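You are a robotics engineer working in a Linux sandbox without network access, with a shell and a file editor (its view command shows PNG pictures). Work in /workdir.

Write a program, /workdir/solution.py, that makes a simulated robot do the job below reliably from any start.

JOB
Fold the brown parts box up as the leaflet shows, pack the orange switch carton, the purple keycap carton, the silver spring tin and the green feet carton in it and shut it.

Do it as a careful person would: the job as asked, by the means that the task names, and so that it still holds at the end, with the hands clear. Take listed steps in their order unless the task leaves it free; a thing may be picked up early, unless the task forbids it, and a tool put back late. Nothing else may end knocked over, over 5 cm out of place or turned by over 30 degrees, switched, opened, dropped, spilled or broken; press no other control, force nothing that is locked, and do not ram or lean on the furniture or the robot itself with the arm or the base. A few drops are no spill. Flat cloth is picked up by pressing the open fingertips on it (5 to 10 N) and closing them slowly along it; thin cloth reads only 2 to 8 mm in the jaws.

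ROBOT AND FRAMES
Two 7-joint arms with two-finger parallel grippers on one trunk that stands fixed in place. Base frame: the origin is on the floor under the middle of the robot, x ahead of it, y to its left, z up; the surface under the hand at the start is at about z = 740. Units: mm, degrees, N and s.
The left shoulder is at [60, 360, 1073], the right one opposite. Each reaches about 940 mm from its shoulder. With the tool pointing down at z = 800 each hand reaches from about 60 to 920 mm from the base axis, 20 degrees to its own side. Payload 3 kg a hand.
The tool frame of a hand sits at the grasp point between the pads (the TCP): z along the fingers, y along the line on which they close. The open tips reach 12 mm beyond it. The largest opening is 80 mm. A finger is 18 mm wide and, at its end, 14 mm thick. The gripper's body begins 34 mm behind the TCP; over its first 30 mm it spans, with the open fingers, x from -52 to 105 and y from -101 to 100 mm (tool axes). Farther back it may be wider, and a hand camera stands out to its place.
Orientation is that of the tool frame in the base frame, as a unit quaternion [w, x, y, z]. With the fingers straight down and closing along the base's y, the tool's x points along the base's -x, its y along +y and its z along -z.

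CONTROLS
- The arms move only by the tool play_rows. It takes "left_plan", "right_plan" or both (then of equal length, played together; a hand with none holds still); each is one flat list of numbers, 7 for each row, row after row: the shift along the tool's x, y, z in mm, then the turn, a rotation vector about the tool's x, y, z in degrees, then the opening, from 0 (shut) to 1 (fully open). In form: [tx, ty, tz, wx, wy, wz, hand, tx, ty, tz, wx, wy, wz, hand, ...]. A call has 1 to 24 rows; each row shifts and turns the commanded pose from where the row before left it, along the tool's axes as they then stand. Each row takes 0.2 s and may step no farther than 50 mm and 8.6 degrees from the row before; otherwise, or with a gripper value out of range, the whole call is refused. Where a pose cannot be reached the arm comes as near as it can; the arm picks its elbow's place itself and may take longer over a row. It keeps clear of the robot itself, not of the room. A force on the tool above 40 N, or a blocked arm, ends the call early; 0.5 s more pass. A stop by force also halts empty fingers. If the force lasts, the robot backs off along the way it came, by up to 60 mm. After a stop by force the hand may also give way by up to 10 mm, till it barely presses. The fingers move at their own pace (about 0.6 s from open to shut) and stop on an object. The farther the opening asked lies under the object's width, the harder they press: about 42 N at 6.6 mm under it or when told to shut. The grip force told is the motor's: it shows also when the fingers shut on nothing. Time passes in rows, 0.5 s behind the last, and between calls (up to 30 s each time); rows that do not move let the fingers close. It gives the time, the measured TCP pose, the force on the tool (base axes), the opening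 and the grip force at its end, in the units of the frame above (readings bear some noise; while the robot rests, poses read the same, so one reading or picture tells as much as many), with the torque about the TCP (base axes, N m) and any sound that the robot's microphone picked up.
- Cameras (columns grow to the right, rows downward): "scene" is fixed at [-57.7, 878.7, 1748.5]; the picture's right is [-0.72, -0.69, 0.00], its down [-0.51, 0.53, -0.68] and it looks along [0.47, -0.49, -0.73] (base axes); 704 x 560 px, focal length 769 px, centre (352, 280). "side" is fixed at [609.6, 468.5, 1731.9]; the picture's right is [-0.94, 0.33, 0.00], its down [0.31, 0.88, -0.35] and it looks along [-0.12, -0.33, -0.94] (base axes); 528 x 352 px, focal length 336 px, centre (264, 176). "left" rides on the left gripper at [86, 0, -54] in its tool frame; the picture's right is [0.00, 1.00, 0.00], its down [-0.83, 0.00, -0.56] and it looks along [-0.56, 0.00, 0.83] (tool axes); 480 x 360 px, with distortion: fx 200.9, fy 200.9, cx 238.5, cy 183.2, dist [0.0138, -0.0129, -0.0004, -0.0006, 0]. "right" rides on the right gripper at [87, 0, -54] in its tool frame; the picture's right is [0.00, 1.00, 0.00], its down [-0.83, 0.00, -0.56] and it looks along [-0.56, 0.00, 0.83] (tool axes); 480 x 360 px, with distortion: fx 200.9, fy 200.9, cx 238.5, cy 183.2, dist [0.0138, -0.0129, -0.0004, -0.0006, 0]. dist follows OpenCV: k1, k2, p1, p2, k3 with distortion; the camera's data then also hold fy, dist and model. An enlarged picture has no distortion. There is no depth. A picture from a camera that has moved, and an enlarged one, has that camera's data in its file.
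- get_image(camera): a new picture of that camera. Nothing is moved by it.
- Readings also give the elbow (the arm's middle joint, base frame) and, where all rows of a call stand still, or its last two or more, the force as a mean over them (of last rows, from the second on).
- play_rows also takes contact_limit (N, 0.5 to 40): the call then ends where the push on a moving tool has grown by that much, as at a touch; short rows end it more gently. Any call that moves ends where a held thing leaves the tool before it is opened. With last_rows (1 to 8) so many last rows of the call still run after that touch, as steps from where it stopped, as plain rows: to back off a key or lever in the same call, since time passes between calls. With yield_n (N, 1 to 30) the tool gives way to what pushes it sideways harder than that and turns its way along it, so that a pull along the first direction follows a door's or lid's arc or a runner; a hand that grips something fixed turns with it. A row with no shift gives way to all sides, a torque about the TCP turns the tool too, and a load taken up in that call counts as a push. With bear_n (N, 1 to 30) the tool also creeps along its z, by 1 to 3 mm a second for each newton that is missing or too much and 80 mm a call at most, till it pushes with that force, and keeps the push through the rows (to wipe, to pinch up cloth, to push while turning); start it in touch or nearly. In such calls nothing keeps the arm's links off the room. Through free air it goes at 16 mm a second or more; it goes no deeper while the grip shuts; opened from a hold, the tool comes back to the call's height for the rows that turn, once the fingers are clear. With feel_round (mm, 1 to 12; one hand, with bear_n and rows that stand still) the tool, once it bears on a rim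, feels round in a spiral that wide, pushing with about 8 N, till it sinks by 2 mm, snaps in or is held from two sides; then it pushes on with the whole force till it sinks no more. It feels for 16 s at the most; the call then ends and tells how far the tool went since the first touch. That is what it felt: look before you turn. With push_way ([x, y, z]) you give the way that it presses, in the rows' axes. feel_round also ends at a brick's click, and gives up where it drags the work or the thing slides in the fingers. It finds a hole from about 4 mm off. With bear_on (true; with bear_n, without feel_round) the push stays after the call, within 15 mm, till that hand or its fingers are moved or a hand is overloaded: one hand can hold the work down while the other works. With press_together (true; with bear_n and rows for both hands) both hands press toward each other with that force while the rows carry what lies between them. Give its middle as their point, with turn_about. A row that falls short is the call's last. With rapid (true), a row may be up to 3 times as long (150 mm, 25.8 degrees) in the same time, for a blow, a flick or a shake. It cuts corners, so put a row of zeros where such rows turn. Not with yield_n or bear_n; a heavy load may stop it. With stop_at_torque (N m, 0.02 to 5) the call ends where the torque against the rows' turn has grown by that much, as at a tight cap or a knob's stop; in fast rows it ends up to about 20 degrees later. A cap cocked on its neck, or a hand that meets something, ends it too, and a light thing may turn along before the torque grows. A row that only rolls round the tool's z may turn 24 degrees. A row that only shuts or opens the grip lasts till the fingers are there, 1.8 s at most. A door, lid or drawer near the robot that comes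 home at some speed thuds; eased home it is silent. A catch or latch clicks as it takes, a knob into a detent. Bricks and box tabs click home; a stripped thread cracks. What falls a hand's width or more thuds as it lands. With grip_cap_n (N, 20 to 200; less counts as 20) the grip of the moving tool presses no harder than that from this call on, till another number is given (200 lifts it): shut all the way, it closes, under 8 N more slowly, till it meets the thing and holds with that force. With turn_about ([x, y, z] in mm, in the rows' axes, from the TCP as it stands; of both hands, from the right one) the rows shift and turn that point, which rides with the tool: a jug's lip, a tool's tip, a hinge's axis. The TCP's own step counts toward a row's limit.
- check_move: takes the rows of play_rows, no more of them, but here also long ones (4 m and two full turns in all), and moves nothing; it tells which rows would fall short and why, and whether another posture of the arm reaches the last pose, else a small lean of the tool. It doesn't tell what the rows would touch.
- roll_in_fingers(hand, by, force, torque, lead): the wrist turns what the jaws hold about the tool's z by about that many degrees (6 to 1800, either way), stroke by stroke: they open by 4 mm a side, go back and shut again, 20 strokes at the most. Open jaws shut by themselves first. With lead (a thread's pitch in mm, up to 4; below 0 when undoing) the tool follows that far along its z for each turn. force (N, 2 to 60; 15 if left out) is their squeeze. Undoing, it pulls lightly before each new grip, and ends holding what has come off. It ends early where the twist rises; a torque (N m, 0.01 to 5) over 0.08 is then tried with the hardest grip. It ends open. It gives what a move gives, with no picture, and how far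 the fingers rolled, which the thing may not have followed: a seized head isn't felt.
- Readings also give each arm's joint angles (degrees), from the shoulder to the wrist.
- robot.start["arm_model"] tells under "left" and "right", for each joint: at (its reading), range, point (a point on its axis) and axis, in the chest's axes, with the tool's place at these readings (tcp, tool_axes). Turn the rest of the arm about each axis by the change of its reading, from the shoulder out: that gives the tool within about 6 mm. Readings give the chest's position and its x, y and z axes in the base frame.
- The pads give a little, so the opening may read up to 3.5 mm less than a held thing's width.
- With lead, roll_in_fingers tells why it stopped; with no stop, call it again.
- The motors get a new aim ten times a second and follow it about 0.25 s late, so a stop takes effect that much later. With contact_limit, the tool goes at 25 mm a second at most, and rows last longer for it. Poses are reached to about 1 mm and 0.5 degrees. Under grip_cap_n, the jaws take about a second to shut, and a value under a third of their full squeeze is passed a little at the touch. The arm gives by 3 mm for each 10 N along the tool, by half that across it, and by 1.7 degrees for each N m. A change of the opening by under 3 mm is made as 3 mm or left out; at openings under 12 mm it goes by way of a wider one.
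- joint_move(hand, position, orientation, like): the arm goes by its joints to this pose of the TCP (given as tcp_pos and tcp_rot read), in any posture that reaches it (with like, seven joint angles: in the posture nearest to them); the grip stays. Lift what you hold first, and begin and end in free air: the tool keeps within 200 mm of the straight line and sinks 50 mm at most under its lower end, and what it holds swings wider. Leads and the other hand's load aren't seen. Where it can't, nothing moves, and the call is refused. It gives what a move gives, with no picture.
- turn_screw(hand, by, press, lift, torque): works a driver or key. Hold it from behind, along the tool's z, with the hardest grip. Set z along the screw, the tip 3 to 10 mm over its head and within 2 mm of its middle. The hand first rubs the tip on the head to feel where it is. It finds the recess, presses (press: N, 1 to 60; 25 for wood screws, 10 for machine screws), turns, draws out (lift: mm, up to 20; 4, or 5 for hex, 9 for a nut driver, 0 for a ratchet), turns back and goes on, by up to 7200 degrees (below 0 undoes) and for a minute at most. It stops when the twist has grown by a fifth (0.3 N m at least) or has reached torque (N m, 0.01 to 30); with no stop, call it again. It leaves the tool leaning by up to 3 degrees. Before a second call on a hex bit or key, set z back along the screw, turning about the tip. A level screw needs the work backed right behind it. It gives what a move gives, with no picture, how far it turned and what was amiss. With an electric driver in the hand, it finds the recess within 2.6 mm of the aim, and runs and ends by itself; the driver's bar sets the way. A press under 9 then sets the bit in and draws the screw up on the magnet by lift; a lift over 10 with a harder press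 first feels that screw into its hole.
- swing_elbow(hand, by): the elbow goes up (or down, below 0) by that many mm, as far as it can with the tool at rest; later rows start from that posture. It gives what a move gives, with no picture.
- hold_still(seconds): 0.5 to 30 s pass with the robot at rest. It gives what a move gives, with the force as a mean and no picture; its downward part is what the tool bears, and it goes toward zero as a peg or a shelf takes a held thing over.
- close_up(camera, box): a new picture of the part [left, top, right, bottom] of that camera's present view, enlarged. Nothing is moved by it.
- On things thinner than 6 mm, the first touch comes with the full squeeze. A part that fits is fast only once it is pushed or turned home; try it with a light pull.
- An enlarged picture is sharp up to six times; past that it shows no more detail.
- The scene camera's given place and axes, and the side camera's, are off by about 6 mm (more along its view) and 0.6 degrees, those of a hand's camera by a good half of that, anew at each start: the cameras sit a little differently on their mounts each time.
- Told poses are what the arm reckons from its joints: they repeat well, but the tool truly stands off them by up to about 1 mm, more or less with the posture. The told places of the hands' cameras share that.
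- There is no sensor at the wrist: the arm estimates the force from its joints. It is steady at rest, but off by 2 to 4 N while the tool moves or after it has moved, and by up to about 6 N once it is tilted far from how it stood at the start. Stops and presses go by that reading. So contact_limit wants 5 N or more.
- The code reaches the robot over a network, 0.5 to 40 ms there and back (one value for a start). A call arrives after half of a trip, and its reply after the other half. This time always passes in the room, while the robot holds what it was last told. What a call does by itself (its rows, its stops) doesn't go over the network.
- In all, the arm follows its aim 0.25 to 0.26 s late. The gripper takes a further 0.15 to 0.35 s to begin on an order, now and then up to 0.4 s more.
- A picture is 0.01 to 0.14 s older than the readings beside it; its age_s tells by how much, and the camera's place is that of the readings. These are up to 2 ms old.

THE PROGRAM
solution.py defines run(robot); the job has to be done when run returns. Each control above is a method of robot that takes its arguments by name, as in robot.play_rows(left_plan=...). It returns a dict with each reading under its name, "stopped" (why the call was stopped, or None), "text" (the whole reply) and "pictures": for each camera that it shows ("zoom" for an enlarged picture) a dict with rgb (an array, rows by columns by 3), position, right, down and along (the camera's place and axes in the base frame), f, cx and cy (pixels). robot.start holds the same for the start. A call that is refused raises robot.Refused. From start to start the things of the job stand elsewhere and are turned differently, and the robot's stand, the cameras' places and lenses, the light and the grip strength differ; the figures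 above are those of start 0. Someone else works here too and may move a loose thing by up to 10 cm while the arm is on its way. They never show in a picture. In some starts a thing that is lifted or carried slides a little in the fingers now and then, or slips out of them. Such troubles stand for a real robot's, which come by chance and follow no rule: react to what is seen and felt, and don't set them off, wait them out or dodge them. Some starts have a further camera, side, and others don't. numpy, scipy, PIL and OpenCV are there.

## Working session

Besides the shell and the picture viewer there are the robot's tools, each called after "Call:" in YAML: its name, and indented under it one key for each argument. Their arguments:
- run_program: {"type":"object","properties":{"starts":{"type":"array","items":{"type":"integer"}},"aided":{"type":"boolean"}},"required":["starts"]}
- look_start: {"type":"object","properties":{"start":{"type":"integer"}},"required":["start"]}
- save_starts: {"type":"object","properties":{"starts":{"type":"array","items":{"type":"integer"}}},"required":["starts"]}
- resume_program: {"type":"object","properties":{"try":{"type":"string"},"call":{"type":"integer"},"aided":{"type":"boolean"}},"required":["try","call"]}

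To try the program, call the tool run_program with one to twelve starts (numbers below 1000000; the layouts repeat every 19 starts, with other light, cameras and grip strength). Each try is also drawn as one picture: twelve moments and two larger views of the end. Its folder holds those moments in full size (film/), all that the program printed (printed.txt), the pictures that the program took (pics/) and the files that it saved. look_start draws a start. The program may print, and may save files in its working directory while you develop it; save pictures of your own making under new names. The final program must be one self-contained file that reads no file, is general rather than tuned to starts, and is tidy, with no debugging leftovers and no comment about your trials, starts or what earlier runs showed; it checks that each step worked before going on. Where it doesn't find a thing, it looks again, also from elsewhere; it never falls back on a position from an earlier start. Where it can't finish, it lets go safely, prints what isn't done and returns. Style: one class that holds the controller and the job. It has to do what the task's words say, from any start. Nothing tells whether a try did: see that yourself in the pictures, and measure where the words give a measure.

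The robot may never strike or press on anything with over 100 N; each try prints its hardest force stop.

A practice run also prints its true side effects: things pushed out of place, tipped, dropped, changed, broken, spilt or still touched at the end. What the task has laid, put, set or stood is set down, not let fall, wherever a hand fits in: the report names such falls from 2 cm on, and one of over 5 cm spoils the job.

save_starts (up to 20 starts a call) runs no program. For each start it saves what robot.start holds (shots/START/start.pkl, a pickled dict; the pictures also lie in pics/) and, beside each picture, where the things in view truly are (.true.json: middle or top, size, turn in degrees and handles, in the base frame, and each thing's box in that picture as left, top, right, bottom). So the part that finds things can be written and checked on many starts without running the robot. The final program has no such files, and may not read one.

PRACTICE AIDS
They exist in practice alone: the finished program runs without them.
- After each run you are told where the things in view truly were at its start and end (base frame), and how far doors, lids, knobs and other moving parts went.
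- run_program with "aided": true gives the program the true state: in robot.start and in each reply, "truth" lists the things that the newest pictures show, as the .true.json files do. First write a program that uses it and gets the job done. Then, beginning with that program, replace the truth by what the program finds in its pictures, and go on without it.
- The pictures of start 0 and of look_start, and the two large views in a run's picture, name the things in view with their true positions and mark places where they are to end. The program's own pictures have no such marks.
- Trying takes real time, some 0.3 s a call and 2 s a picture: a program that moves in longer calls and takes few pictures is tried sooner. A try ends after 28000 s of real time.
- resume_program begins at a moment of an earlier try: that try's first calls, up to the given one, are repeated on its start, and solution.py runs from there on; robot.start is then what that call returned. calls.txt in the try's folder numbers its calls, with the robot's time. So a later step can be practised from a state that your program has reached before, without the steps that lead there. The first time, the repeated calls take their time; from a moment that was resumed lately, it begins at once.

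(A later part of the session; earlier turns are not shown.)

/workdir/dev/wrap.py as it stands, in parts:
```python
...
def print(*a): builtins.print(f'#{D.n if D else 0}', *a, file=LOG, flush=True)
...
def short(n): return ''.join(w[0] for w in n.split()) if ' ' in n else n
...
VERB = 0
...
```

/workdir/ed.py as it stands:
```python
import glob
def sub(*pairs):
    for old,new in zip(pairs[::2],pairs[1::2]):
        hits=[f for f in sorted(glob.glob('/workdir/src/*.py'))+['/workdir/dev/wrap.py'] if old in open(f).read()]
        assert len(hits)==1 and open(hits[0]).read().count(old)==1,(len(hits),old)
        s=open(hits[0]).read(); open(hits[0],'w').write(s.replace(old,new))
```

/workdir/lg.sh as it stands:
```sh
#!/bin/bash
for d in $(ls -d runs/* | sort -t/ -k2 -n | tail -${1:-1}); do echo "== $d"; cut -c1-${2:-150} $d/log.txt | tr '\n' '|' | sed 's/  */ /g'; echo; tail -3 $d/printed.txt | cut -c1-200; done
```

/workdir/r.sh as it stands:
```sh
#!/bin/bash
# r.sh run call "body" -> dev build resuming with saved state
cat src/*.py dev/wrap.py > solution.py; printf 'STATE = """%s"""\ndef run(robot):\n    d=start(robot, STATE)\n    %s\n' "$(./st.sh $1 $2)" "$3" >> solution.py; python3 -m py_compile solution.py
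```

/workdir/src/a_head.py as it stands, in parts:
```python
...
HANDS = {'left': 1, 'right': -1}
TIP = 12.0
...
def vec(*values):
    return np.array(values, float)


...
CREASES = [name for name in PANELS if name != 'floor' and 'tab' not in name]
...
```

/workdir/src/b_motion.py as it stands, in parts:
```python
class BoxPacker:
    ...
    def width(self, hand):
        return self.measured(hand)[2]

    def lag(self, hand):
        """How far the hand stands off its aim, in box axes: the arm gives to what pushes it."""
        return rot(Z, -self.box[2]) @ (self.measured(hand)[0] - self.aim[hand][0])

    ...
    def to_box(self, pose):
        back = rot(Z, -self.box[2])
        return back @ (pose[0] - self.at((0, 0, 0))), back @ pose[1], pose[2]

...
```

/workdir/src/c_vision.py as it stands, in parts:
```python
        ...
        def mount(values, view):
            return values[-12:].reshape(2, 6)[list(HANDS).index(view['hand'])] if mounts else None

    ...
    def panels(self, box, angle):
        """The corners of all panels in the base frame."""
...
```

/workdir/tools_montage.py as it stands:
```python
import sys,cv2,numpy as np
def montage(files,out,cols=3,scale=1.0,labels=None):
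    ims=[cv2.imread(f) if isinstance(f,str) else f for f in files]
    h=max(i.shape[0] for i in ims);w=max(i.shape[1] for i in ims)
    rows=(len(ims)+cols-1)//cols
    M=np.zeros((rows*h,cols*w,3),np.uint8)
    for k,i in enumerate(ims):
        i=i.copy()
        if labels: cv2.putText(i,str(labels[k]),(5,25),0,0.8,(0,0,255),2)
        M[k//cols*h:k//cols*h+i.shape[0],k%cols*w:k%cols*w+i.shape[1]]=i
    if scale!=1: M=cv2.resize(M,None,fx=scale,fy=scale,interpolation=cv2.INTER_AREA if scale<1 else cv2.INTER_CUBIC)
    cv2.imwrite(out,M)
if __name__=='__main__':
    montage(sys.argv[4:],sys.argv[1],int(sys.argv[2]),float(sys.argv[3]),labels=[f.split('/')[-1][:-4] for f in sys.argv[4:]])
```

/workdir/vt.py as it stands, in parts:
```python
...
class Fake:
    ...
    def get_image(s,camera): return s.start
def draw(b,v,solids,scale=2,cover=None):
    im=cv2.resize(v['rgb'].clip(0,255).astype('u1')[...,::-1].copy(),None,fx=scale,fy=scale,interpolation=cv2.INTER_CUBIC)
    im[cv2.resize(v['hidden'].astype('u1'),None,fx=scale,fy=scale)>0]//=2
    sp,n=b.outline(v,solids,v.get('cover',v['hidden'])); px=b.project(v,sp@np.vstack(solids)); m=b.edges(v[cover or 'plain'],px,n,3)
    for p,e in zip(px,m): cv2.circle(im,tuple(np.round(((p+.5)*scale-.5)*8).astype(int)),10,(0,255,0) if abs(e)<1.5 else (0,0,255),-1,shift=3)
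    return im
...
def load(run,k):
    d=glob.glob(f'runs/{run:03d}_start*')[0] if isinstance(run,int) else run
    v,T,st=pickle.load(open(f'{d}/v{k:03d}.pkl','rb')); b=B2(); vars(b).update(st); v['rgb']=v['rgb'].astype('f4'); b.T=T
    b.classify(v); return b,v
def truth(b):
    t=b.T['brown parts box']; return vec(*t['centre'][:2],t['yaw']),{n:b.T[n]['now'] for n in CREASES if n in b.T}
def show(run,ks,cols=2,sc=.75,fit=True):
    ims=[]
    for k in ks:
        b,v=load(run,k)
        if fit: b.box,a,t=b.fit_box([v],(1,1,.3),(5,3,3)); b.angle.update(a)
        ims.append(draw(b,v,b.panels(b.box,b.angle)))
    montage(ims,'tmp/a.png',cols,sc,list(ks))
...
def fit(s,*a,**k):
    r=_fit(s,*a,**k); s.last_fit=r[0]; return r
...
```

Call:
run_program:
  starts: [0,1,9,15]
  aided: true

```text
start 0: the program crashed; ended at 29 s after 17 calls; force stops 0; side effects: none; picture: runs/068_start0/film.png
truly, at the start (base frame, mm): brown parts box middle [546.0, 277.0, 741.0], turned -4.0 degrees; orange switch carton middle [519.0, -182.0, 754.0], turned 157.0 degrees; brown parts box inside top [546.0, 278.0, 743.0], turned -4.0 degrees; purple keycap carton middle [467.0, -73.0, 753.0], turned 150.0 degrees; silver spring tin middle [557.0, -116.0, 753.0], turned 154.0 degrees; green feet carton middle [429.0, -139.0, 753.0], turned 160.0 degrees; brown parts box front wall middle [540.0, 191.0, 741.0], turned to -0.0 degrees (shut 90.0, open 0.0); brown parts box wall top middle [538.0, 163.0, 741.0], turned to -0.0 degrees (shut 90.0, open 0.0); brown parts box left side middle [425.0, 285.0, 741.0], turned to 0.0 degrees (shut 90.0, open 0.0); brown parts box inner wall middle [536.0, 135.0, 741.0], turned to -0.0 degrees (shut 90.0, open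 0.0); brown parts box left front ear middle [419.0, 198.0, 741.0], turned to -0.0 degrees (shut 90.0, open 0.0); brown parts box back wall middle [552.0, 363.0, 741.0], turned to -0.0 degrees (shut 90.0, open 0.0); brown parts box right side middle [667.0, 268.0, 741.0], turned to 0.0 degrees (shut 90.0, open 0.0); brown parts box right front ear middle [660.0, 181.0, 741.0], turned to -0.0 degrees (shut 90.0, open 0.0); brown parts box left back ear middle [431.0, 371.0, 741.0], turned to 0.0 degrees (shut 90.0, open 0.0); brown parts box right back ear middle [673.0, 353.0, 741.0], turned to 0.0 degrees (shut 90.0, open 0.0)
truly, at the end (base frame, mm): brown parts box middle [546.0, 277.0, 741.0], turned -4.0 degrees; orange switch carton middle [519.0, -182.0, 754.0], turned 157.0 degrees; brown parts box inside top [546.0, 278.0, 743.0], turned -4.0 degrees; purple keycap carton middle [467.0, -73.0, 753.0], turned 150.0 degrees; silver spring tin middle [557.0, -116.0, 753.0], turned 154.0 degrees; green feet carton middle [429.0, -139.0, 753.0], turned 160.0 degrees; brown parts box back wall middle [552.0, 363.0, 741.0], turned to -0.0 degrees (shut 90.0, open 0.0); brown parts box right back ear middle [673.0, 353.0, 741.0], turned to 0.0 degrees (shut 90.0, open 0.0); brown parts box right side middle [667.0, 268.0, 741.0], turned to 0.0 degrees (shut 90.0, open 0.0); brown parts box left side middle [425.0, 285.0, 741.0], turned to 0.0 degrees (shut 90.0, open 0.0); brown parts box lid middle [558.0, 443.0, 741.0], turned to -0.0 degrees (shut 90.0, open 0.0); brown parts box right lid wing middle [668.0, 438.0, 741.0], turned to 0.0 degrees (shut 90.0, open 0.0); brown parts box front wall middle [540.0, 191.0, 741.0], turned to -0.0 degrees (shut 90.0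, open 0.0); brown parts box left front ear middle [419.0, 198.0, 741.0], turned to -0.0 degrees (shut 90.0, open 0.0); brown parts box left back ear middle [431.0, 371.0, 741.0], turned to 0.0 degrees (shut 90.0, open 0.0); brown parts box right front ear middle [660.0, 181.0, 741.0], turned to -0.0 degrees (shut 90.0, open 0.0)
truly, parts that move: brown parts box front wall turns from 90 (shut) to 0 (open) degrees: -0 at the start, -0 to -0 on the way, -0 at the end; brown parts box wall top turns from 90 (shut) to 0 (open) degrees: -0 at the start, -0 to -0 on the way, -0 at the end; brown parts box left side turns from 90 (shut) to 0 (open) degrees: 0 at the start, 0 to 0 on the way, 0 at the end; brown parts box inner wall turns from 90 (shut) to 0 (open) degrees: -0 at the start, -0 to -0 on the way, -0 at the end; brown parts box left front ear turns from 90 (shut) to 0 (open) degrees: -0 at the start, -0 to -0 on the way, -0 at the end; brown parts box back wall turns from 90 (shut) to 0 (open) degrees: -0 at the start, -0 to -0 on the way, -0 at the end; brown parts box right side turns from 90 (shut) to 0 (open) degrees: 0 at the start, 0 to 0 on the way, 0 at the end; brown parts box right front ear turns from 90 (shut) to 0 (open) degrees: -0 at the start, -0 to -0 on the way, -0 at the end
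Traceback (most recent call last):
  File "solution.py", line 1184, in approach
    try: super().approach(hand, *a, **k)
         ~~~~~~~~~~~~~~~~^^^^^^^^^^^^^^^
  File "solution.py", line 628, in approach
    self.hover(hand, pose, height)
    ~~~~~~~~~~^^^^^^^^^^^^^^^^^^^^
  File "solution.py", line 281, in hover
    self.travel({hand: self.to_base(pose)}, height)
    ~~~~~~~~~~~^^^^^^^^^^^^^^^^^^^^^^^^^^^^^^^^^^^^
  File "solution.py", line 277, in travel
    self.play({hand: self.route(hand, pose, height) for hand, pose in goals.items()})
    ~~~~~~~~~^^^^^^^^^^^^^^^^^^^^^^^^^^^^^^^^^^^^^^^^^^^^^^^^^^^^^^^^^^^^^^^^^^^^^^^^
  File "solution.py", line 1195, in play
    super().play(ways, *a, **k)
    ~~~~~~~~~~~~^^^^^^^^^^^^^^^
  File "solution.py", line 237, in play
    raise Setback(trouble)
<run_path>.Setback: left hand out of reach, approached as far as the arm can row 5 (row 5: the arm would meet the other arm; short by 20.0 mm and 3.0 degrees)

During handling of the above exception, another exception occurred:

Traceback (most recent call last):
  File "solution.py", line 1223, in run
    start(robot).do_job()
    ~~~~~~~~~~~~~~~~~~~^^
  File "solution.py", line 1125, in do_job
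    step()
    ~~~~^^
  File "solution.py", line 959, in fold
    self.achieve('raise a side', lambda: max(self.angle[name] for name in sides) > 70,
    ~~~~~~~~~~~~^^^^^^^^^^^^^^^^^^^^^^^^^^^^^^^^^^^^^^^^^^^^^^^^^^^^^^^^^^^^^^^^^^^^^^
  File "solution.py", line 1149, in achieve
    s.step = what; super().achieve(what, *a, **k)
                   ~~~~~~~~~~~~~~~^^^^^^^^^^^^^^^
  File "solution.py", line 642, in achieve
    work()
    ~~~~^^
  File "solution.py", line 960, in <lambda>
    lambda: self.stand_up(sides), 6)
            ~~~~~~~~~~~~~^^^^^^^
  File "solution.py", line 777, in stand_up
    self.pin(holder, self.pinning(-s * 68, y))
    ~~~~~~~~^^^^^^^^^^^^^^^^^^^^^^^^^^^^^^^^^^
  File "solution.py", line 675, in pin
    self.approach(hand, pose)
    ~~~~~~~~~~~~~^^^^^^^^^^^^
  File "solution.py", line 1186, in approach
    d = s.fitted - s.box if u else 0
        ^^^^^^^^
AttributeError: 'Dev' object has no attribute 'fitted'

start 1: the program ran to its end; ended at 583 s after 335 calls; force stops 3, the hardest at 43 N; side effects: none; picture: runs/068_start1/film.png
truly, at the start (base frame, mm): brown parts box middle [487.0, 188.0, 741.0], turned 44.0 degrees; orange switch carton middle [433.0, -98.0, 754.0], turned -7.0 degrees; brown parts box inside top [486.0, 189.0, 743.0], turned 44.0 degrees; purple keycap carton middle [514.0, -189.0, 753.0], turned -14.0 degrees; silver spring tin middle [415.0, -172.0, 753.0], turned -10.0 degrees; green feet carton middle [532.0, -115.0, 753.0], turned -4.0 degrees; brown parts box right side middle [574.0, 272.0, 741.0], turned to 0.0 degrees (shut 90.0, open 0.0); brown parts box right front ear middle [635.0, 209.0, 741.0], turned to -0.0 degrees (shut 90.0, open 0.0); blue order tray middle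 [471.0, -143.0, 746.0], turned -10.0 degrees; brown parts box right back ear middle [514.0, 333.0, 741.0], turned to 0.0 degrees (shut 90.0, open 0.0); brown parts box front wall middle [547.0, 126.0, 741.0], turned to -0.0 degrees (shut 90.0, open 0.0); brown parts box wall top middle [567.0, 106.0, 741.0], turned to -0.0 degrees (shut 90.0, open 0.0); brown parts box inner wall middle [586.0, 86.0, 741.0], turned to -0.0 degrees (shut 90.0, open 0.0); brown parts box back wall middle [427.0, 250.0, 741.0], turned to -0.0 degrees (shut 90.0, open 0.0); brown parts box right lid wing middle [447.0, 386.0, 741.0], turned to 0.0 degrees (shut 90.0, open 0.0); brown parts box lid middle [371.0, 308.0, 741.0], turned to -0.0 degrees (shut 90.0, open 0.0)
truly, at the end (base frame, mm): brown parts box middle [513.0, 169.0, 742.0], turned -78.0 degrees; orange switch carton middle [433.0, -98.0, 754.0], turned -7.0 degrees; brown parts box inside top [514.0, 169.0, 743.0], turned -78.0 degrees; purple keycap carton middle [514.0, -189.0, 753.0], turned -14.0 degrees; silver spring tin middle [415.0, -172.0, 753.0], turned -10.0 degrees; green feet carton middle [532.0, -115.0, 753.0], turned -4.0 degrees; brown parts box right side middle [534.0, 72.0, 766.0], turned to 82.6 degrees (shut 90.0, open 0.0); brown parts box left back ear middle [556.0, 253.0, 770.0], turned to 84.6 degrees (shut 90.0, open 0.0); brown parts box left side middle [491.0, 266.0, 766.0], turned to 82.5 degrees (shut 90.0, open 0.0); brown parts box right front ear middle [468.0, 87.0, 770.0], turned to 85.1 degrees (shut 90.0, open 0.0); brown parts box right back ear middle [587.0, 111.0, 770.0], turned to 85.2 degrees (shut 90.0, open 0.0); brown parts box left lid wing middle [655.0, 313.0,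 742.0], turned to 0.4 degrees (shut 90.0, open 0.0); brown parts box left front ear middle [437.0, 225.0, 770.0], turned to 83.4 degrees (shut 90.0, open 0.0); brown parts box inner wall middle [437.0, 152.0, 790.0], turned to 61.7 degrees (shut 90.0, open 0.0); blue order tray middle [471.0, -143.0, 746.0], turned -10.0 degrees; brown parts box wall top middle [416.0, 148.0, 777.0], turned to 52.5 degrees (shut 90.0, open 0.0)
truly, parts that move: brown parts box right side turns from 90 (shut) to 0 (open) degrees: 0 at the start, 0 to 139.5 on the way, 82.6 at the end; brown parts box right front ear turns from 90 (shut) to 0 (open) degrees: -0 at the start, -10.2 to 144.2 on the way, 85.1 at the end; brown parts box right back ear turns from 90 (shut) to 0 (open) degrees: 0 at the start, -10.2 to 146.2 on the way, 85.2 at the end; brown parts box front wall turns from 90 (shut) to 0 (open) degrees: -0 at the start, -0 to 91.1 on the way, 40.4 at the end; brown parts box wall top turns from 90 (shut) to 0 (open) degrees: -0 at the start, -0 to 93.7 on the way, 52.5 at the end; brown parts box inner wall turns from 90 (shut) to 0 (open) degrees: -0 at the start, -0 to 110.3 on the way, 61.7 at the end; brown parts box back wall turns from 90 (shut) to 0 (open) degrees: -0 at the start, -1 to 0.8 on the way, -0.5 at the end; brown parts box right lid wing turns from 90 (shut) to 0 (open) degrees: 0 at the start, 0 to 0.3 on the way, 0.2 at the end

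start 9: the program ran to its end; ended at 610 s after 341 calls; force stops 0; side effects: none; picture: runs/068_start9/film.png
truly, at the start (base frame, mm): brown parts box middle [470.0, 262.0, 741.0], turned -133.0 degrees; orange switch carton middle [456.0, -127.0, 754.0], turned -45.0 degrees; brown parts box inside top [471.0, 261.0, 743.0], turned -133.0 degrees; purple keycap carton middle [464.0, -248.0, 753.0], turned -52.0 degrees; silver spring tin middle [397.0, -174.0, 753.0], turned -48.0 degrees; green feet carton middle [523.0, -201.0, 753.0], turned -42.0 degrees; brown parts box left lid wing middle [669.0, 225.0, 741.0], turned to 0.0 degrees (shut 90.0, open 0.0); brown parts box left back ear middle [615.0, 291.0, 741.0], turned to 0.0 degrees (shut 90.0, open 0.0); blue order tray middle [458.0, -186.0, 746.0], turned -48.0 degrees; brown parts box lid middle [591.0, 147.0, 741.0], turned to -0.0 degrees (shut 90.0, open 0.0); brown parts box back wall middle [532.0, 203.0, 741.0], turned to -0.0 degrees (shut 90.0, open 0.0); brown parts box left side middle [553.0, 350.0, 741.0], turned to 0.0 degrees (shut 90.0, open 0.0); brown parts box lid flap middle [647.0, 95.0, 741.0], turned to 0.0 degrees (shut 90.0, open 0.0); parts box leaflet middle [905.0, 132.0, 873.0], turned -88.0 degrees; brown parts box left front ear middle [489.0, 410.0, 741.0], turned to -0.0 degrees (shut 90.0, open 0.0); brown parts box right lid wing middle [518.0, 65.0, 741.0], turned to 0.0 degrees (shut 90.0, open 0.0)
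truly, at the end (base frame, mm): brown parts box middle [528.0, -88.0, 759.0], turned -54.0 degrees; orange switch carton middle [456.0, -127.0, 754.0], turned -45.0 degrees; brown parts box inside top [529.0, -87.0, 760.0], turned -54.0 degrees; silver spring tin middle [397.0, -174.0, 753.0], turned -48.0 degrees; brown parts box left lid wing middle [611.0, 86.0, 762.0], turned to 89.4 degrees (shut 90.0, open 0.0); brown parts box left back ear middle [537.0, 8.0, 779.0], turned to 84.5 degrees (shut 90.0, open 0.0); brown parts box lid middle [663.0, 10.0, 745.0], turned to 2.5 degrees (shut 90.0, open 0.0); brown parts box left side middle [472.0, -5.0, 783.0], turned to 81.9 degrees (shut 90.0, open 0.0); brown parts box lid flap middle [725.0, 55.0, 742.0], turned to 0.8 degrees (shut 90.0, open 0.0); yellow duster middle [593.0, 707.0, 767.0], its own corners [[610.0, 665.0, 745.0], [708.0, 703.0, 745.0], [633.0, 642.0, 745.0], [479.0, 713.0, 741.0]], 25% lying open; brown parts box back wall middle [597.0, -38.0, 749.0], turned to 2.4 degrees (shut 90.0, open 0.0); blue cloth basket middle [630.0, 710.0, 757.0], turned -90.0 degrees; brown parts box left front ear middle [439.0, -65.0, 794.0], turned to 82.0 degrees (shut 90.0, open 0.0); brown parts box right lid wing middle [720.0, -63.0, 762.0], turned to 89.8 degrees (shut 90.0, open 0.0); brown parts box right back ear middle [623.0, -110.0, 780.0], turned to 85.1 degrees (shut 90.0, open 0.0); parts box leaflet middle [909.0, 133.0, 873.0], turned -88.0 degrees
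truly, parts that move: brown parts box left lid wing turns from 90 (shut) to 0 (open) degrees: 0 at the start, 0 to 151.4 on the way, 89.4 at the end; brown parts box left back ear turns from 90 (shut) to 0 (open) degrees: 0 at the start, -9.1 to 145.2 on the way, 84.5 at the end; brown parts box lid turns from 90 (shut) to 0 (open) degrees: -0 at the start, -0 to 2.5 on the way, 2.5 at the end; brown parts box back wall turns from 90 (shut) to 0 (open) degrees: -0 at the start, -1.3 to 2.4 on the way, 2.4 at the end; brown parts box left side turns from 90 (shut) to 0 (open) degrees: 0 at the start, 0 to 139 on the way, 81.9 at the end; brown parts box lid flap turns from 90 (shut) to 0 (open) degrees: 0 at the start, 0 to 0.8 on the way, 0.8 at the end; brown parts box left front ear turns from 90 (shut) to 0 (open) degrees: -0 at the start, -9.2 to 144.7 on the way, 82 at the end; brown parts box right lid wing turns from 90 (shut) to 0 (open) degrees: 0 at the start, 0 to 152.1 on the way, 89.8 at the end

start 15: the program ran to its end; ended at 923 s after 533 calls; force stops 0; side effects: none; picture: runs/068_start15/film.png
truly, at the start (base frame, mm): brown parts box middle [456.0, 42.0, 741.0], turned -15.0 degrees; orange switch carton middle [457.0, -306.0, 754.0], turned 79.0 degrees; brown parts box inside top [457.0, 44.0, 743.0], turned -15.0 degrees; purple keycap carton middle [553.0, -231.0, 753.0], turned 72.0 degrees; silver spring tin middle [529.0, -328.0, 753.0], turned 76.0 degrees; green feet carton middle [480.0, -208.0, 753.0], turned 82.0 degrees; brown parts box left side middle [339.0, 74.0, 741.0], turned to 0.0 degrees (shut 90.0, open 0.0); blue order tray middle [504.0, -271.0, 746.0], turned 76.0 degrees; brown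 parts box front wall middle [433.0, -41.0, 741.0], turned to -0.0 degrees (shut 90.0, open 0.0); brown parts box left front ear middle [316.0, -10.0, 741.0], turned to -0.0 degrees (shut 90.0, open 0.0); brown parts box back wall middle [479.0, 125.0, 741.0], turned to -0.0 degrees (shut 90.0, open 0.0); brown parts box wall top middle [426.0, -68.0, 741.0], turned to -0.0 degrees (shut 90.0, open 0.0); teal t-shirt middle [479.0, -636.0, 786.0], its own corners (two of the hem, then the upper outer ends) [[578.0, -679.0, 742.0], [545.0, -660.0, 741.0], [576.0, -596.0, 770.0], [575.0, -610.0, 744.0]], the middle of its top edge [420.0, -615.0, 819.0], 12% lying open; brown parts box left back ear middle [362.0, 157.0, 741.0], turned to 0.0 degrees (shut 90.0, open 0.0); brown parts box inner wall middle [419.0, -94.0, 741.0], turned to -0.0 degrees (shut 90.0, open 0.0); brown parts box right side middle [573.0, 10.0, 741.0], turned to 0.0 degrees (shut 90.0, open 0.0)
truly, at the end (base frame, mm): brown parts box middle [500.0, 148.0, 741.0], turned -24.0 degrees; orange switch carton middle [511.0, 173.0, 753.0], turned -24.0 degrees; brown parts box inside top [500.0, 150.0, 743.0], turned -24.0 degrees; purple keycap carton middle [491.0, 130.0, 752.0], turned -25.0 degrees; silver spring tin middle [557.0, 120.0, 752.0], turned 144.0 degrees; green feet carton middle [442.0, 175.0, 752.0], turned -114.0 degrees; brown parts box wall top middle [476.0, 95.0, 791.0], turned to 81.9 degrees (shut 90.0, open 0.0); brown parts box right front ear middle [538.0, 67.0, 766.0], turned to 89.6 degrees (shut 90.0, open 0.0); brown parts box front wall middle [475.0, 92.0, 766.0], turned to 89.5 degrees (shut 90.0, open 0.0); brown parts box inner wall middle [478.0, 98.0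, 767.0], turned to 97.2 degrees (shut 90.0, open 0.0); brown parts box lid flap middle [479.0, 102.0, 767.0], turned to 85.4 degrees (shut 90.0, open 0.0); brown parts box lid middle [503.0, 155.0, 789.0], turned to 94.3 degrees (shut 90.0, open 0.0); brown parts box right lid wing middle [586.0, 115.0, 771.0], turned to 89.6 degrees (shut 90.0, open 0.0); brown parts box right side middle [588.0, 109.0, 766.0], turned to 89.6 degrees (shut 90.0, open 0.0); brown parts box left front ear middle [414.0, 122.0, 766.0], turned to 89.6 degrees (shut 90.0, open 0.0); brown parts box left back ear middle [460.0, 230.0, 766.0], turned to 89.5 degrees (shut 90.0, open 0.0)
truly, parts that move: brown parts box left side turns from 90 (shut) to 0 (open) degrees: 0 at the start, 0 to 139.3 on the way, 89.6 at the end; brown parts box front wall turns from 90 (shut) to 0 (open) degrees: -0 at the start, -0 to 91.1 on the way, 89.5 at the end; brown parts box left front ear turns from 90 (shut) to 0 (open) degrees: -0 at the start, -9.9 to 144.5 on the way, 89.6 at the end; brown parts box back wall turns from 90 (shut) to 0 (open) degrees: -0 at the start, -1.1 to 90.5 on the way, 87.5 at the end; brown parts box wall top turns from 90 (shut) to 0 (open) degrees: -0 at the start, -0 to 94 on the way, 81.9 at the end; brown parts box left back ear turns from 90 (shut) to 0 (open) degrees: 0 at the start, -9.9 to 145.4 on the way, 89.5 at the end; brown parts box inner wall turns from 90 (shut) to 0 (open) degrees: -0 at the start, -0 to 108.7 on the way, 97.2 at the end; brown parts box right side turns from 90 (shut) to 0 (open) degrees: 0 at the start, 0 to 138.4 on the way, 89.6 at the end
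```

```bash
cd /workdir && ./lg.sh 4 160
```

```text
== runs/068_start0
#15 v8 survey [546,276,-4] ERR [-0.1 -1.5 0.1] |#15 table 240.0 770.0 -20.0 [ 485. -125.]|
    d = s.fitted - s.box if u else 0
        ^^^^^^^^
AttributeError: 'Dev' object has no attribute 'fitted'
== runs/068_start1
#15 v8 survey [487,186,45] ERR [-0.2 -1.7 0.9] |#15 table 295.0 850.0 -50.0 [ 490. -160.]|#19 appr l v10 [ 0.3 1.5 -0.1] [183 246]|#22 lift r ls 270|#52 v12 ras [488,187,45] ls=13|#59 lift l rs 90|#89 v16 ras [489,186,45] ERR [ 0.7 -2. 0.6] [662 761] rs=82|#93 appr l v18 [-1.5 -2.8 0.4] [309 435]|#93 slide the box into place: the box has moved|#102 v20 stbip [489,186,45] ERR [ 0.5 -1.8 0.6] [666 764]|#106 appr l v22 [-1.5 -2.5 0.2] [296 430]|#119 v24 stbip [489,198,-89] |#123 appr r v26 [ 1. 1.5 -0.1] [299 372]|#156 v28 rtls [491,198,-89] ERR [-1. -2.2 0.8] [735 813] ls=82|#189 v32 ftlei [490,195,-88] ERR [-1.3 -2.7 0.7] [763 811] lfe=85 lbe=85|#222 v36 ftrei [491,195,-88] ERR [-0.9 -2.3 0.3] [714 785] rfe=85 rbe=86|#238 v40 stfw [490,193,-87] ERR [-1.2 -2.3 1.2] [582 772] fw=0/32|#273 v44 ltfw [487,161,-83] ERR [-0.6 -2.2 0.3] [794 808] fw=31/54 wt=51 iw=63 ls=84|#282 lock the front wall: stopped in row 8 (right hand): the force on the tool passed its limit at 43 N (the readings are from after the stop); the commanded po|#293 v48 ltfw [495,163,-81] ERR [-0.6 -2.3 0.2] [764 805] fw=52/43|#296 appr l v50 [ 1.5 1.5 -0.2] [485 560]|#302 lock the front wall: stopped in row 13 (right hand): the force on the tool passed its limit at 42 N (the readings are from after the stop); the commanded p|#313 v52 ltfw [503,165,-79] ERR [-1.6 -2.2 1.1] [783 823] fw=40|#316 appr l v54 [ 1.7 1.2 -0.2] [527 569]|#322 lock the front wall: stopped in row 11 (right hand): the force on the tool passed its limit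 at 40 N (the readings are from after the stop); the commanded p|#333 v56 ltfw [511,167,-77] ERR [-1.6 -2. 0.9] [812 834]|#335 Stopped: could not lock the front wall. Not done: fold the box, pack the orange switch carton, pack the purple keycap carton, pack the silver spring tin, p|
== runs/068_start15
#15 v8 survey [455,41,-15] ERR [-1.1 -0.8 -0.4] |#15 table 245.0 785.0 -100.0 [ 515. -265.]|#19 appr r v10 [ 1.5 -0.9 0.1] [326 329]|#22 lift l ls 90|#30 OFF l lift_edge [-11.8 3.4 -3.6] 0.1|#32 OFF l lift_edge [-11.1 3.3 -3.5] 0.1|#33 OFF l hover [-11.5 3.7 -2.8] 0.3|#40 OFF l hover [-11.6 3.9 -3.1] 0.3|#41 OFF l crease [-11.5 3.1 -3. ] 0.4|#42 OFF l crease [-12. 2.5 -3.2] 0.2|#44 OFF l crease [-11.3 3.5 -3.4] 0.2|#45 OFF l rise [-12.2 3.2 -3.4] 0.2|#48 OFF l look [-11.3 3.1 -3.1] 0.5|#52 v12 ras [459,43,-16] |#89 v16 ras [458,43,-16] ls=11 rs=81|#106 v20 stbip [488,200,-90] ERR [-2.2 -0.7 0.1] [715 760]|#113 lift l ls 270|#143 v24 rtls [490,201,-90] ls=82|#176 v28 ftlei [489,202,-90] ERR [-2.3 -1.4 0.1] [734 806] lfe=85 lbe=86|#209 v32 ftrei [489,201,-90] rfe=84 rbe=86|#225 v36 stfw [488,201,-90] ERR [-1.6 -1.8 0. ] [664 771] fw=0/31|#252 v40 ltfw [489,201,-90] fw=29/90 wt=82 iw=97 ls=89 rs=89|#256 appr r v42 [-1.3 1. -0.1] [362 403]|#269 v44 stbip [456,180,-90] fw=90|#306 v48 rtllw [456,180,-90] llw=91/99|#343 v52 rtrlw [457,181,-90] rlw=90|#347 appr r v54 [-0.6 1.5 0.1] [397 442]|#360 v56 stbip [499,151,-25] |#386 v60 ctf [499,151,-25] ERR [-1.1 -0.4 -0.1] [730 884] lid=9/22 lf=60/54|#403 appr r v66 [-0.2 1.9 -0.1] [366 533]|#415 v69 ptosc [499,150,-25] ERR [-1. -0.9 -0.2] [722 879] bw=10/0 lid=9/22|#444 v78 ptpkc [499,150,-25] ERR [-1.2 -0.8 -0.2] [740 902] lid=9/22|#473 v87 ptsst [499,150,-25] ERR [-1.2 -0.8 -0.1] [710 860] lid=9/22|#491 appr r v93 [-0.5 1.4 -0.4] [324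 542]|#503 v96 ptgfc [499,150,-25] ERR [-1.2 -0.8 -0.3] [708 850] lid=9/22|#533 v100 stl [499,148,-24] bw=10/88 lid=94 lf=85|#533 The box is folded, packed and shut.|
== runs/068_start9
#15 v8 survey [468,263,-133] ERR [-1.7 0.7 -0. ] |#15 table 240.0 815.0 -55.0 [ 460. -200.]|#22 lift r rs 90|#52 v12 ras [471,264,-133] rs=80|#69 v16 stbip [488,199,-89] |#106 v20 rtls [489,199,-89] ERR [-1.8 -0. 0.7] [742 800] ls=82|#139 v24 ftlei [487,199,-89] lfe=85 lbe=85|#172 v28 ftrei [488,199,-88] rfe=84 rbe=86|#188 v32 stfw [487,199,-88] fw=0/32|#223 v36 ltfw [489,200,-88] fw=30/90 wt=70/79 iw=108/100 ls=88 rs=88|#240 v40 stbip [456,179,-90] fw=90/50 iw=64/50|#244 appr r v42 [ 1.3 1.6 -0.2] [234 304]|#277 v44 rtllw [457,178,-90] ERR [-1.6 -0.1 0.1] [831 858] fw=90/50 iw=64/50 llw=90/98|#281 appr l v46 [ 1.1 -0.3 -0.2] [186 326]|#314 v48 rtrlw [457,180,-90] ERR [-1.7 0.6 0. ] [900 907] fw=90/50 iw=64/50 rlw=90/96|#318 appr r v50 [ 1.7 -0. 0.5] [446 462]|#320 slide the box into place: the fingers missed the card|#337 HEARD thud|#341 Stopped: the box was lost from sight. Not done: fold the box, pack the orange switch carton, pack the purple keycap carton, pack the silver spring tin, pac|
```

```bash
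cd /workdir && python3 - <<'EOF'
import re
s=open('vt.py').read()
s=s.replace("""d=glob.glob(f'runs/{run:03d}_start*')[0] if isinstance(run,int) else run""","""d=glob.glob(f'runs/{run:03d}_start*')[0] if isinstance(run,int) else 'runs/%03d_start%d'%run""")
open('vt.py','w').write(s)
EOF
cat > t.py <<'EOF'
exec(open('vt.py').read())
for run in ((68,1),(68,9),(68,15),(68,0),64):
    B=[load(run,k) for k in range(1,9)]; b=load(run,9)[0] if run!=(68,0) else B[-1][0]; vs=[v for _,v in B]
    tb=truth(B[-1][0])[0]; b.angle=dict.fromkeys(CREASES,0.)
    print(run,'true',tb,'mount',b.mount['left'],b.mount['right'])
    for nm,sel in(('all',range(8)),('6',range(2,8)),('L',(0,2,4,6)),('R',(1,3,5,7))):
        b.mount={h:np.zeros(6) for h in HANDS}
        val,t=b.fit([vs[i] for i in sel],lambda x:b.panels(x,b.angle),[*tb,*np.zeros(12)],[20,20,5,*[4,4,4,.5,.5,.5]*2],reaches=(14,9,6,4,3,3),mounts=True)
        print('  ',nm,val[:3]-tb,val[3:9],val[9:],t.sum(0))
show((68,1),[3,4,5,6,7,8],3,.66,fit=False) if 0 else None
ims=[]
b=load((68,1),9)[0]
for k in range(3,9):
    v=load((68,1),k)[1]; ims.append(draw(b,v,b.panels(b.box,{})))
montage(ims,'tmp/a.png',3,.66)
EOF
python3 t.py
```

```text
(68, 1) true [487. 188.  44.] mount [ 0.7  3.3 11.2  0.1  0.3 -0.8] [-1.5 -1.8 -3.1 -0.   0.4 -0.3]
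   all [-0.2 -2.   0.7] [ 0.9  3.7 11.3  0.1  0.2 -0.6] [-0.9 -2.  -3.3 -0.1  0.3 -0.2] [2397 2808]
   6 [-0.2 -1.7  0.9] [ 0.7  3.3 11.2  0.   0.3 -0.8] [-1.5 -1.8 -3.1 -0.   0.4 -0.3] [1786 2084]
   L [-1.1 -2.3  0.3] [ 1.5  4.3 11.3  0.2  0.  -0.2] [0. 0. 0. 0. 0. 0.] [1226 1428]
   R [ 0.3 -1.9  0.4] [0. 0. 0. 0. 0. 0.] [-0.3 -1.6 -3.4 -0.   0.1  0. ] [1167 1378]
(68, 9) true [ 470.  262. -133.] mount [-1.7 -1.  -3.1  0.2  0.3 -0.1] [ 3.1  1.9 -0.1  0.1  0.1 -0.2]
   all [-1.7  0.8 -0.1] [-1.7 -1.7 -3.   0.   0.3 -0.1] [ 3.5  2.3  0.1  0.1  0.  -0.2] [2780 2795]
   6 [-1.7  0.7 -0. ] [-1.7 -1.  -3.2  0.2  0.3 -0.2] [ 3.1  1.9 -0.1  0.1  0.1 -0.2] [2064 2071]
   L [-1.7  1.2 -0.2] [-1.2 -2.  -3.2  0.   0.2  0.1] [0. 0. 0. 0. 0. 0.] [1379 1384]
   R [-2.1  0.3  0.2] [0. 0. 0. 0. 0. 0.] [ 2.9  2.  -0.1  0.1  0.2 -0.5] [1411 1416]
(68, 15) true [456.  42. -15.] mount [ 1.6  2.8  5.2  0.1  0.2 -0.2] [-0.1 -0.4  3.1 -0.6  0.1  0.2]
   all [-1.1 -0.6 -0.5] [ 1.8  2.2  5.1 -0.   0.1 -0.1] [-0.1  0.2  3.1 -0.5  0.1  0.3] [2610 2697]
   6 [-1.1 -0.8 -0.5] [ 1.6  2.8  5.2  0.1  0.2 -0.2] [-0.1 -0.4  3.1 -0.6  0.1  0.2] [2003 2104]
   L [-1.5  0.5 -0.8] [ 1.8  1.2  4.6 -0.1  0.1  0.2] [0. 0. 0. 0. 0. 0.] [1400 1406]
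   R [-1.1 -2.  -0.4] [0. 0. 0. 0. 0. 0.] [-0.8  0.1  2.8 -0.5  0.2  0.2] [1219 1288]
(68, 0) true [546. 277.  -4.] mount [0. 0. 0. 0. 0. 0.] [0. 0. 0. 0. 0. 0.]
   all [-0.2 -1.5 -0.1] [ 0.1 -2.4 -1.4 -0.2 -0.1  0.3] [-2.9  0.9  1.  -0.3 -0.1  0.1] [2647 2716]
   6 [-0.1 -1.5  0.1] [-0.4 -3.5 -1.6 -0.3  0.   0.1] [-3.3  0.7  0.9 -0.3 -0.1 -0.1] [1994 2080]
   L [-0.6 -0.1 -0.2] [-0.9 -3.2 -1.9 -0.2  0.   0.4] [0. 0. 0. 0. 0. 0.] [1334 1339]
   R [ 0.  -2.7 -0.1] [0. 0. 0. 0. 0. 0.] [-3.5  0.7  0.6 -0.3 -0.1  0.1] [1362 1371]
64 true [554. 134. -78.] mount [1.2 0.8 3.7 0.4 0.2 0.1] [-1.7  0.9 -0.8  0.3 -0.1  0.4]
   all [ 0.6 -0.3 -0.4] [1.7 0.6 3.8 0.3 0.1 0.3] [-1.6  0.2 -0.9  0.2 -0.1  0.5] [2823 2833]
   6 [ 0.7 -0.5 -0.2] [1.2 0.8 3.7 0.4 0.2 0.1] [-1.7  0.9 -0.8  0.3 -0.1  0.4] [2092 2098]
   L [ 0.7  0.2 -0.4] [1.5 0.  3.6 0.3 0.1 0.3] [0. 0. 0. 0. 0. 0.] [1420 1422]
   R [ 0.5 -0.9 -0.5] [0. 0. 0. 0. 0. 0.] [-1.4 -0.3 -1.2  0.2 -0.2  0.6] [1417 1420]
```

View /workdir/tmp/a.png

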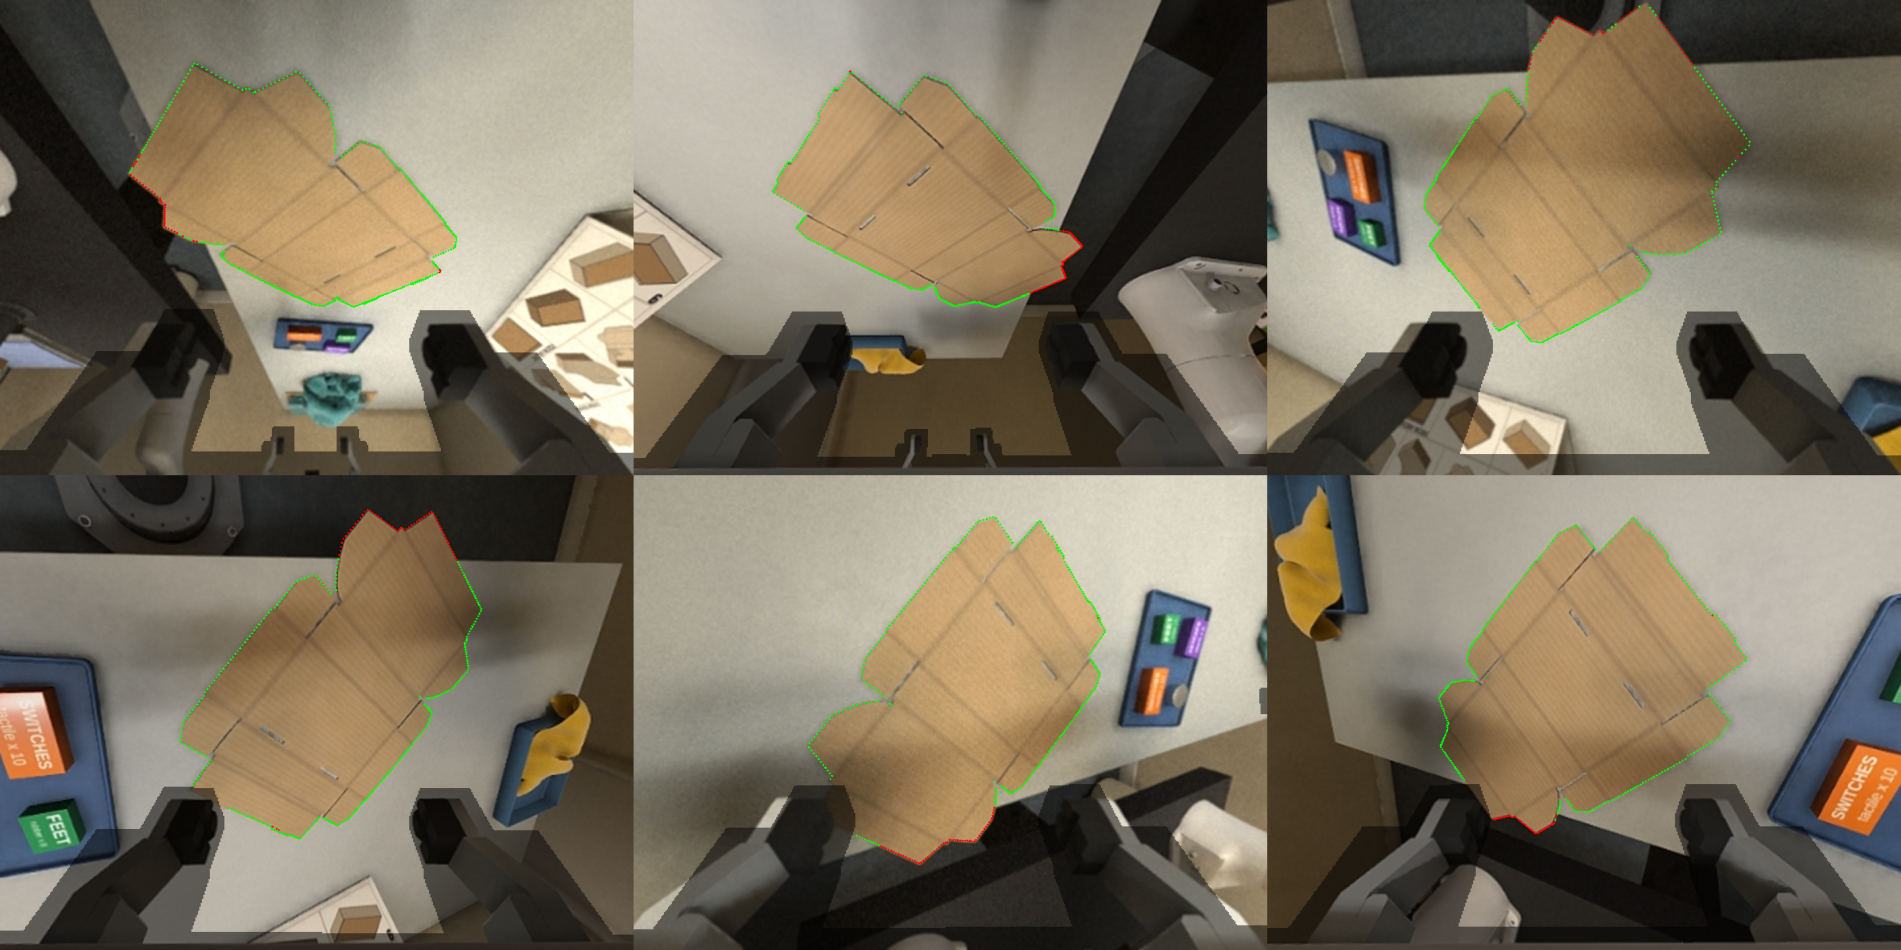

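```bash
cd /workdir && python3 - <<'EOF'
from ed import sub
sub("""            if VERB > 1: print('   ', h[0], sys._getframe(2).f_code.co_name, s.to_box(s.aim[h])[0], 'lag', s.lag(h), s.width(h))""",
"""            if VERB > 1:
                T = {x['name'].replace('brown parts box ', ''): x for c in CAMS for x in s.robot.get_image(camera=c).get('truth', [])}
                b = T.get('brown parts box')
                print(h[0], s.to_box(s.aim[h])[0] + TIP * s.to_box(s.aim[h])[1][:, 2], 'lag', s.lag(h), s.width(h), *[f"{short(n)}={T[n]['now']:.0f}" for n in WATCH if n in T], *([vec(*b['centre'], b['yaw'], b['tilt']).astype(int)] if b else []))""")
sub("VERB = 0\n","VERB = 0; CAMS = (); WATCH = ()\ndef verb(watch=(), cams=('right',)): globals().update(VERB=2, WATCH=watch, CAMS=cams if watch else ())\n")
sub("""        u = s.untouched
""","""        u = s.untouched; s.fitted = s.box
""")
sub("if r.get('heard') and r['heard'] != 'click, click': print(","if r.get('heard'): print(")
EOF
cat > st.sh <<'EOF'
#!/bin/bash
grep "^$2 " runs/$1*/states.txt | cut -d' ' -f2-
EOF
./r.sh 068_start9 188 "verb(('front wall','wall top','inner wall','left front ear','right front ear')); d.untouched=False; d.lock_front_wall()"; ./st.sh 068_start9 188 | cut -c1-600
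```

```text
{'box': array([487.1, 199.2, -88. ]), 'angle': {'front wall': float(32.012770051399805), 'wall top': 0.0, 'inner wall': 0.0, 'back wall': 0.0, 'lid': 0.0, 'lid flap': 0.0, 'left side': float(78.42201831916441), 'left front ear': float(85.38125329310864), 'left back ear': float(84.66648646900863), 'left lid wing': 0.0, 'right side': float(80.61073357079346), 'right front ear': float(86.21839449626486), 'right back ear': float(85.74605417750212), 'right lid wing': 0.0}, 'mount': {'left': array([-1.7, -1. , -3.1,  0.2,  0.3, -0.1]), 'right': array([ 3.1,  1.9, -0.1,  0.1,  0.1, -0.2])}, 'white': 
```

Call:
resume_program:
  try: "068_start9"
  call: 188
  aided: true

```text
start 9: the program ran to its end; ended at 388 s after 38 calls; force stops 0; side effects: none; picture: runs/069_start9/film.png
truly, at the start (base frame, mm): brown parts box middle [470.0, 262.0, 741.0], turned -133.0 degrees; orange switch carton middle [456.0, -127.0, 754.0], turned -45.0 degrees; brown parts box inside top [471.0, 261.0, 743.0], turned -133.0 degrees; purple keycap carton middle [464.0, -248.0, 753.0], turned -52.0 degrees; silver spring tin middle [397.0, -174.0, 753.0], turned -48.0 degrees; green feet carton middle [523.0, -201.0, 753.0], turned -42.0 degrees; brown parts box left lid wing middle [669.0, 225.0, 741.0], turned to 0.0 degrees (shut 90.0, open 0.0); brown parts box left back ear middle [615.0, 291.0, 741.0], turned to 0.0 degrees (shut 90.0, open 0.0); blue order tray middle [458.0, -186.0, 746.0], turned -48.0 degrees; brown parts box lid middle [591.0, 147.0, 741.0], turned to -0.0 degrees (shut 90.0, open 0.0); brown parts box back wall middle [532.0, 203.0, 741.0], turned to -0.0 degrees (shut 90.0, open 0.0); brown parts box left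 side middle [553.0, 350.0, 741.0], turned to 0.0 degrees (shut 90.0, open 0.0); brown parts box lid flap middle [647.0, 95.0, 741.0], turned to 0.0 degrees (shut 90.0, open 0.0); parts box leaflet middle [905.0, 132.0, 873.0], turned -88.0 degrees; brown parts box left front ear middle [489.0, 410.0, 741.0], turned to -0.0 degrees (shut 90.0, open 0.0); brown parts box right lid wing middle [518.0, 65.0, 741.0], turned to 0.0 degrees (shut 90.0, open 0.0)
truly, at the end (base frame, mm): brown parts box middle [489.0, 200.0, 742.0], turned -88.0 degrees; orange switch carton middle [456.0, -127.0, 754.0], turned -45.0 degrees; brown parts box inside top [491.0, 200.0, 743.0], turned -88.0 degrees; silver spring tin middle [397.0, -174.0, 753.0], turned -48.0 degrees; brown parts box wall top middle [430.0, 198.0, 791.0], turned to 83.3 degrees (shut 90.0, open 0.0); brown parts box right front ear middle [433.0, 130.0, 767.0], turned to 89.6 degrees (shut 90.0, open 0.0); brown parts box inner wall middle [434.0, 198.0, 767.0], turned to 95.8 degrees (shut 90.0, open 0.0); brown parts box front wall middle [427.0, 198.0, 766.0], turned to 89.4 degrees (shut 90.0, open 0.0); brown parts box right side middle [492.0, 103.0, 766.0], turned to 88.9 degrees (shut 90.0, open 0.0); brown parts box left front ear middle [428.0, 266.0, 767.0], turned to 89.6 degrees (shut 90.0, open 0.0); brown parts box right back ear middle [552.0, 133.0, 767.0], turned to 85.8 degrees (shut 90.0, open 0.0); brown parts box left side middle [486.0, 297.0, 766.0], turned to 88.9 degrees (shut 90.0, open 0.0); brown parts box back wall middle [575.0, 203.0, 742.0], turned to 0.0 degrees (shut 90.0, open 0.0); brown parts box left back ear middle [547.0, 272.0, 767.0], turned to 85.1 degrees (shut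 90.0, open 0.0); brown parts box lid middle [656.0, 206.0, 742.0], turned to -0.0 degrees (shut 90.0, open 0.0); brown parts box right lid wing middle [663.0, 96.0, 742.0], turned to 0.2 degrees (shut 90.0, open 0.0)
truly, parts that move: brown parts box left lid wing turns from 90 (shut) to 0 (open) degrees: 0 at the start, 0 to 0.4 on the way, 0.4 at the end; brown parts box left back ear turns from 90 (shut) to 0 (open) degrees: 0 at the start, -9.1 to 145.2 on the way, 85.1 at the end; brown parts box lid turns from 90 (shut) to 0 (open) degrees: -0 at the start, -0.1 to -0 on the way, -0 at the end; brown parts box back wall turns from 90 (shut) to 0 (open) degrees: -0 at the start, -1 to 0.6 on the way, 0 at the end; brown parts box left side turns from 90 (shut) to 0 (open) degrees: 0 at the start, 0 to 139 on the way, 88.9 at the end; brown parts box lid flap turns from 90 (shut) to 0 (open) degrees: 0 at the start, 0 to 0 on the way, -0 at the end; brown parts box left front ear turns from 90 (shut) to 0 (open) degrees: -0 at the start, -9.2 to 144.7 on the way, 89.6 at the end; brown parts box right lid wing turns from 90 (shut) to 0 (open) degrees: 0 at the start, 0 to 0.2 on the way, 0.2 at the end
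```

```bash
cd /workdir && cat runs/$(ls runs | tail -1)/log.txt | sed 's/  */ /g'
```

```text
#1 l [-98.4 27.5 77.6] lag [-1.1 0.1 -0.7] 47.7 fw=30 wt=1 iw=1 lfe=84 [488 199 742 -88 0]
#2 l [-97.4 10. 26.5] lag [-0.4 -0.3 -0.6] 47.7 fw=30 wt=1 iw=1 lfe=84 [488 199 742 -88 0]
#3 l [-97.4 10. 26.5] lag [-0.3 -0.1 -0.4] 2.6 fw=30 wt=1 iw=1 lfe=84 [489 200 741 -88 0]
#4 l [-97.4 10. 23.5] lag [-0.3 -0.1 2.6] 2.6 fw=30 wt=1 iw=1 lfe=84 [489 200 741 -88 0]
#4 pinch l 2.6 [-0.3 -0.1 2.6]
#5 r [ 50. -201.8 77.1] lag [-0.2 -1.6 -0.5] 47.7 fw=30 wt=1 iw=1 lfe=84 rfe=85 [489 200 741 -88 0]
#6 r [ 50. -181.8 21.9] lag [-0.2 -2.2 -0.5] 47.7 fw=30 wt=1 iw=1 lfe=84 rfe=85 [489 200 741 -88 0]
#9 r [ 50. -51.3 16.1] lag [-0.3 0.5 2.1] 28.1 fw=89 wt=95 iw=60 lfe=90 rfe=90 [490 200 741 -88 0]
#10 r [ 50. -53. 9.] lag [-0.5 1.4 3.1] 25.5 fw=89 wt=95 iw=64 lfe=90 rfe=90 [489 201 741 -89 0]
#11 r [ 50. -54. 6.] lag [-0.8 2.7 4.4] 23.7 fw=89 wt=94 iw=66 lfe=90 rfe=90 [488 201 741 -89 0]
#12 r [ 50. -58. 4.] lag [-0.7 1.7 6.7] 8.9 fw=90 wt=73 iw=108 lfe=90 rfe=90 [489 201 741 -88 0]
#13 HEARD click, click
#13 r [ 50. -58. 2.] lag [-0.1 1. 4.3] 10.4 fw=90 wt=83 iw=97 lfe=90 rfe=90 [489 201 741 -88 0]
#14 r [ 50. -58. 14.] lag [ 0.2 -1.5 -0.2] 27.4 fw=89 wt=83 iw=96 lfe=90 rfe=90 [489 201 742 -88 0]
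#15 l [-97.4 10. 26.5] lag [-0.5 0. -0.3] 2.6 fw=89 wt=83 iw=96 lfe=90 rfe=90 [489 200 742 -88 0]
#16 l [-97.4 10. 26.5] lag [-0.4 0. -0.4] 39.6 fw=89 wt=83 iw=96 lfe=90 rfe=90 [489 200 742 -88 0]
#17 l [-98.6 30. 61.1] lag [-0.6 -0.1 -1.2] 39.6 fw=89 wt=83 iw=96 lfe=90 rfe=90 [489 200 742 -88 0]
#18 l [-98.6 30. 77.6] lag [-0.6 -0.2 -0.5] 39.6 fw=89 wt=83 iw=96 lfe=90 rfe=90 [489 200 742 -88 0]
#19 l [-186.8 51.5 218.4] lag [ 0.5 -0.1 -0.4] 79.5 fw=89 wt=83 iw=96 lfe=90 rfe=90 [489 200 742 -88 0]
#20 r [ 50. -58. 76.] lag [ 0.5 -2. -0.8] 27.4 fw=89 wt=83 iw=96 lfe=90 rfe=90 [489 200 742 -88 0]
```

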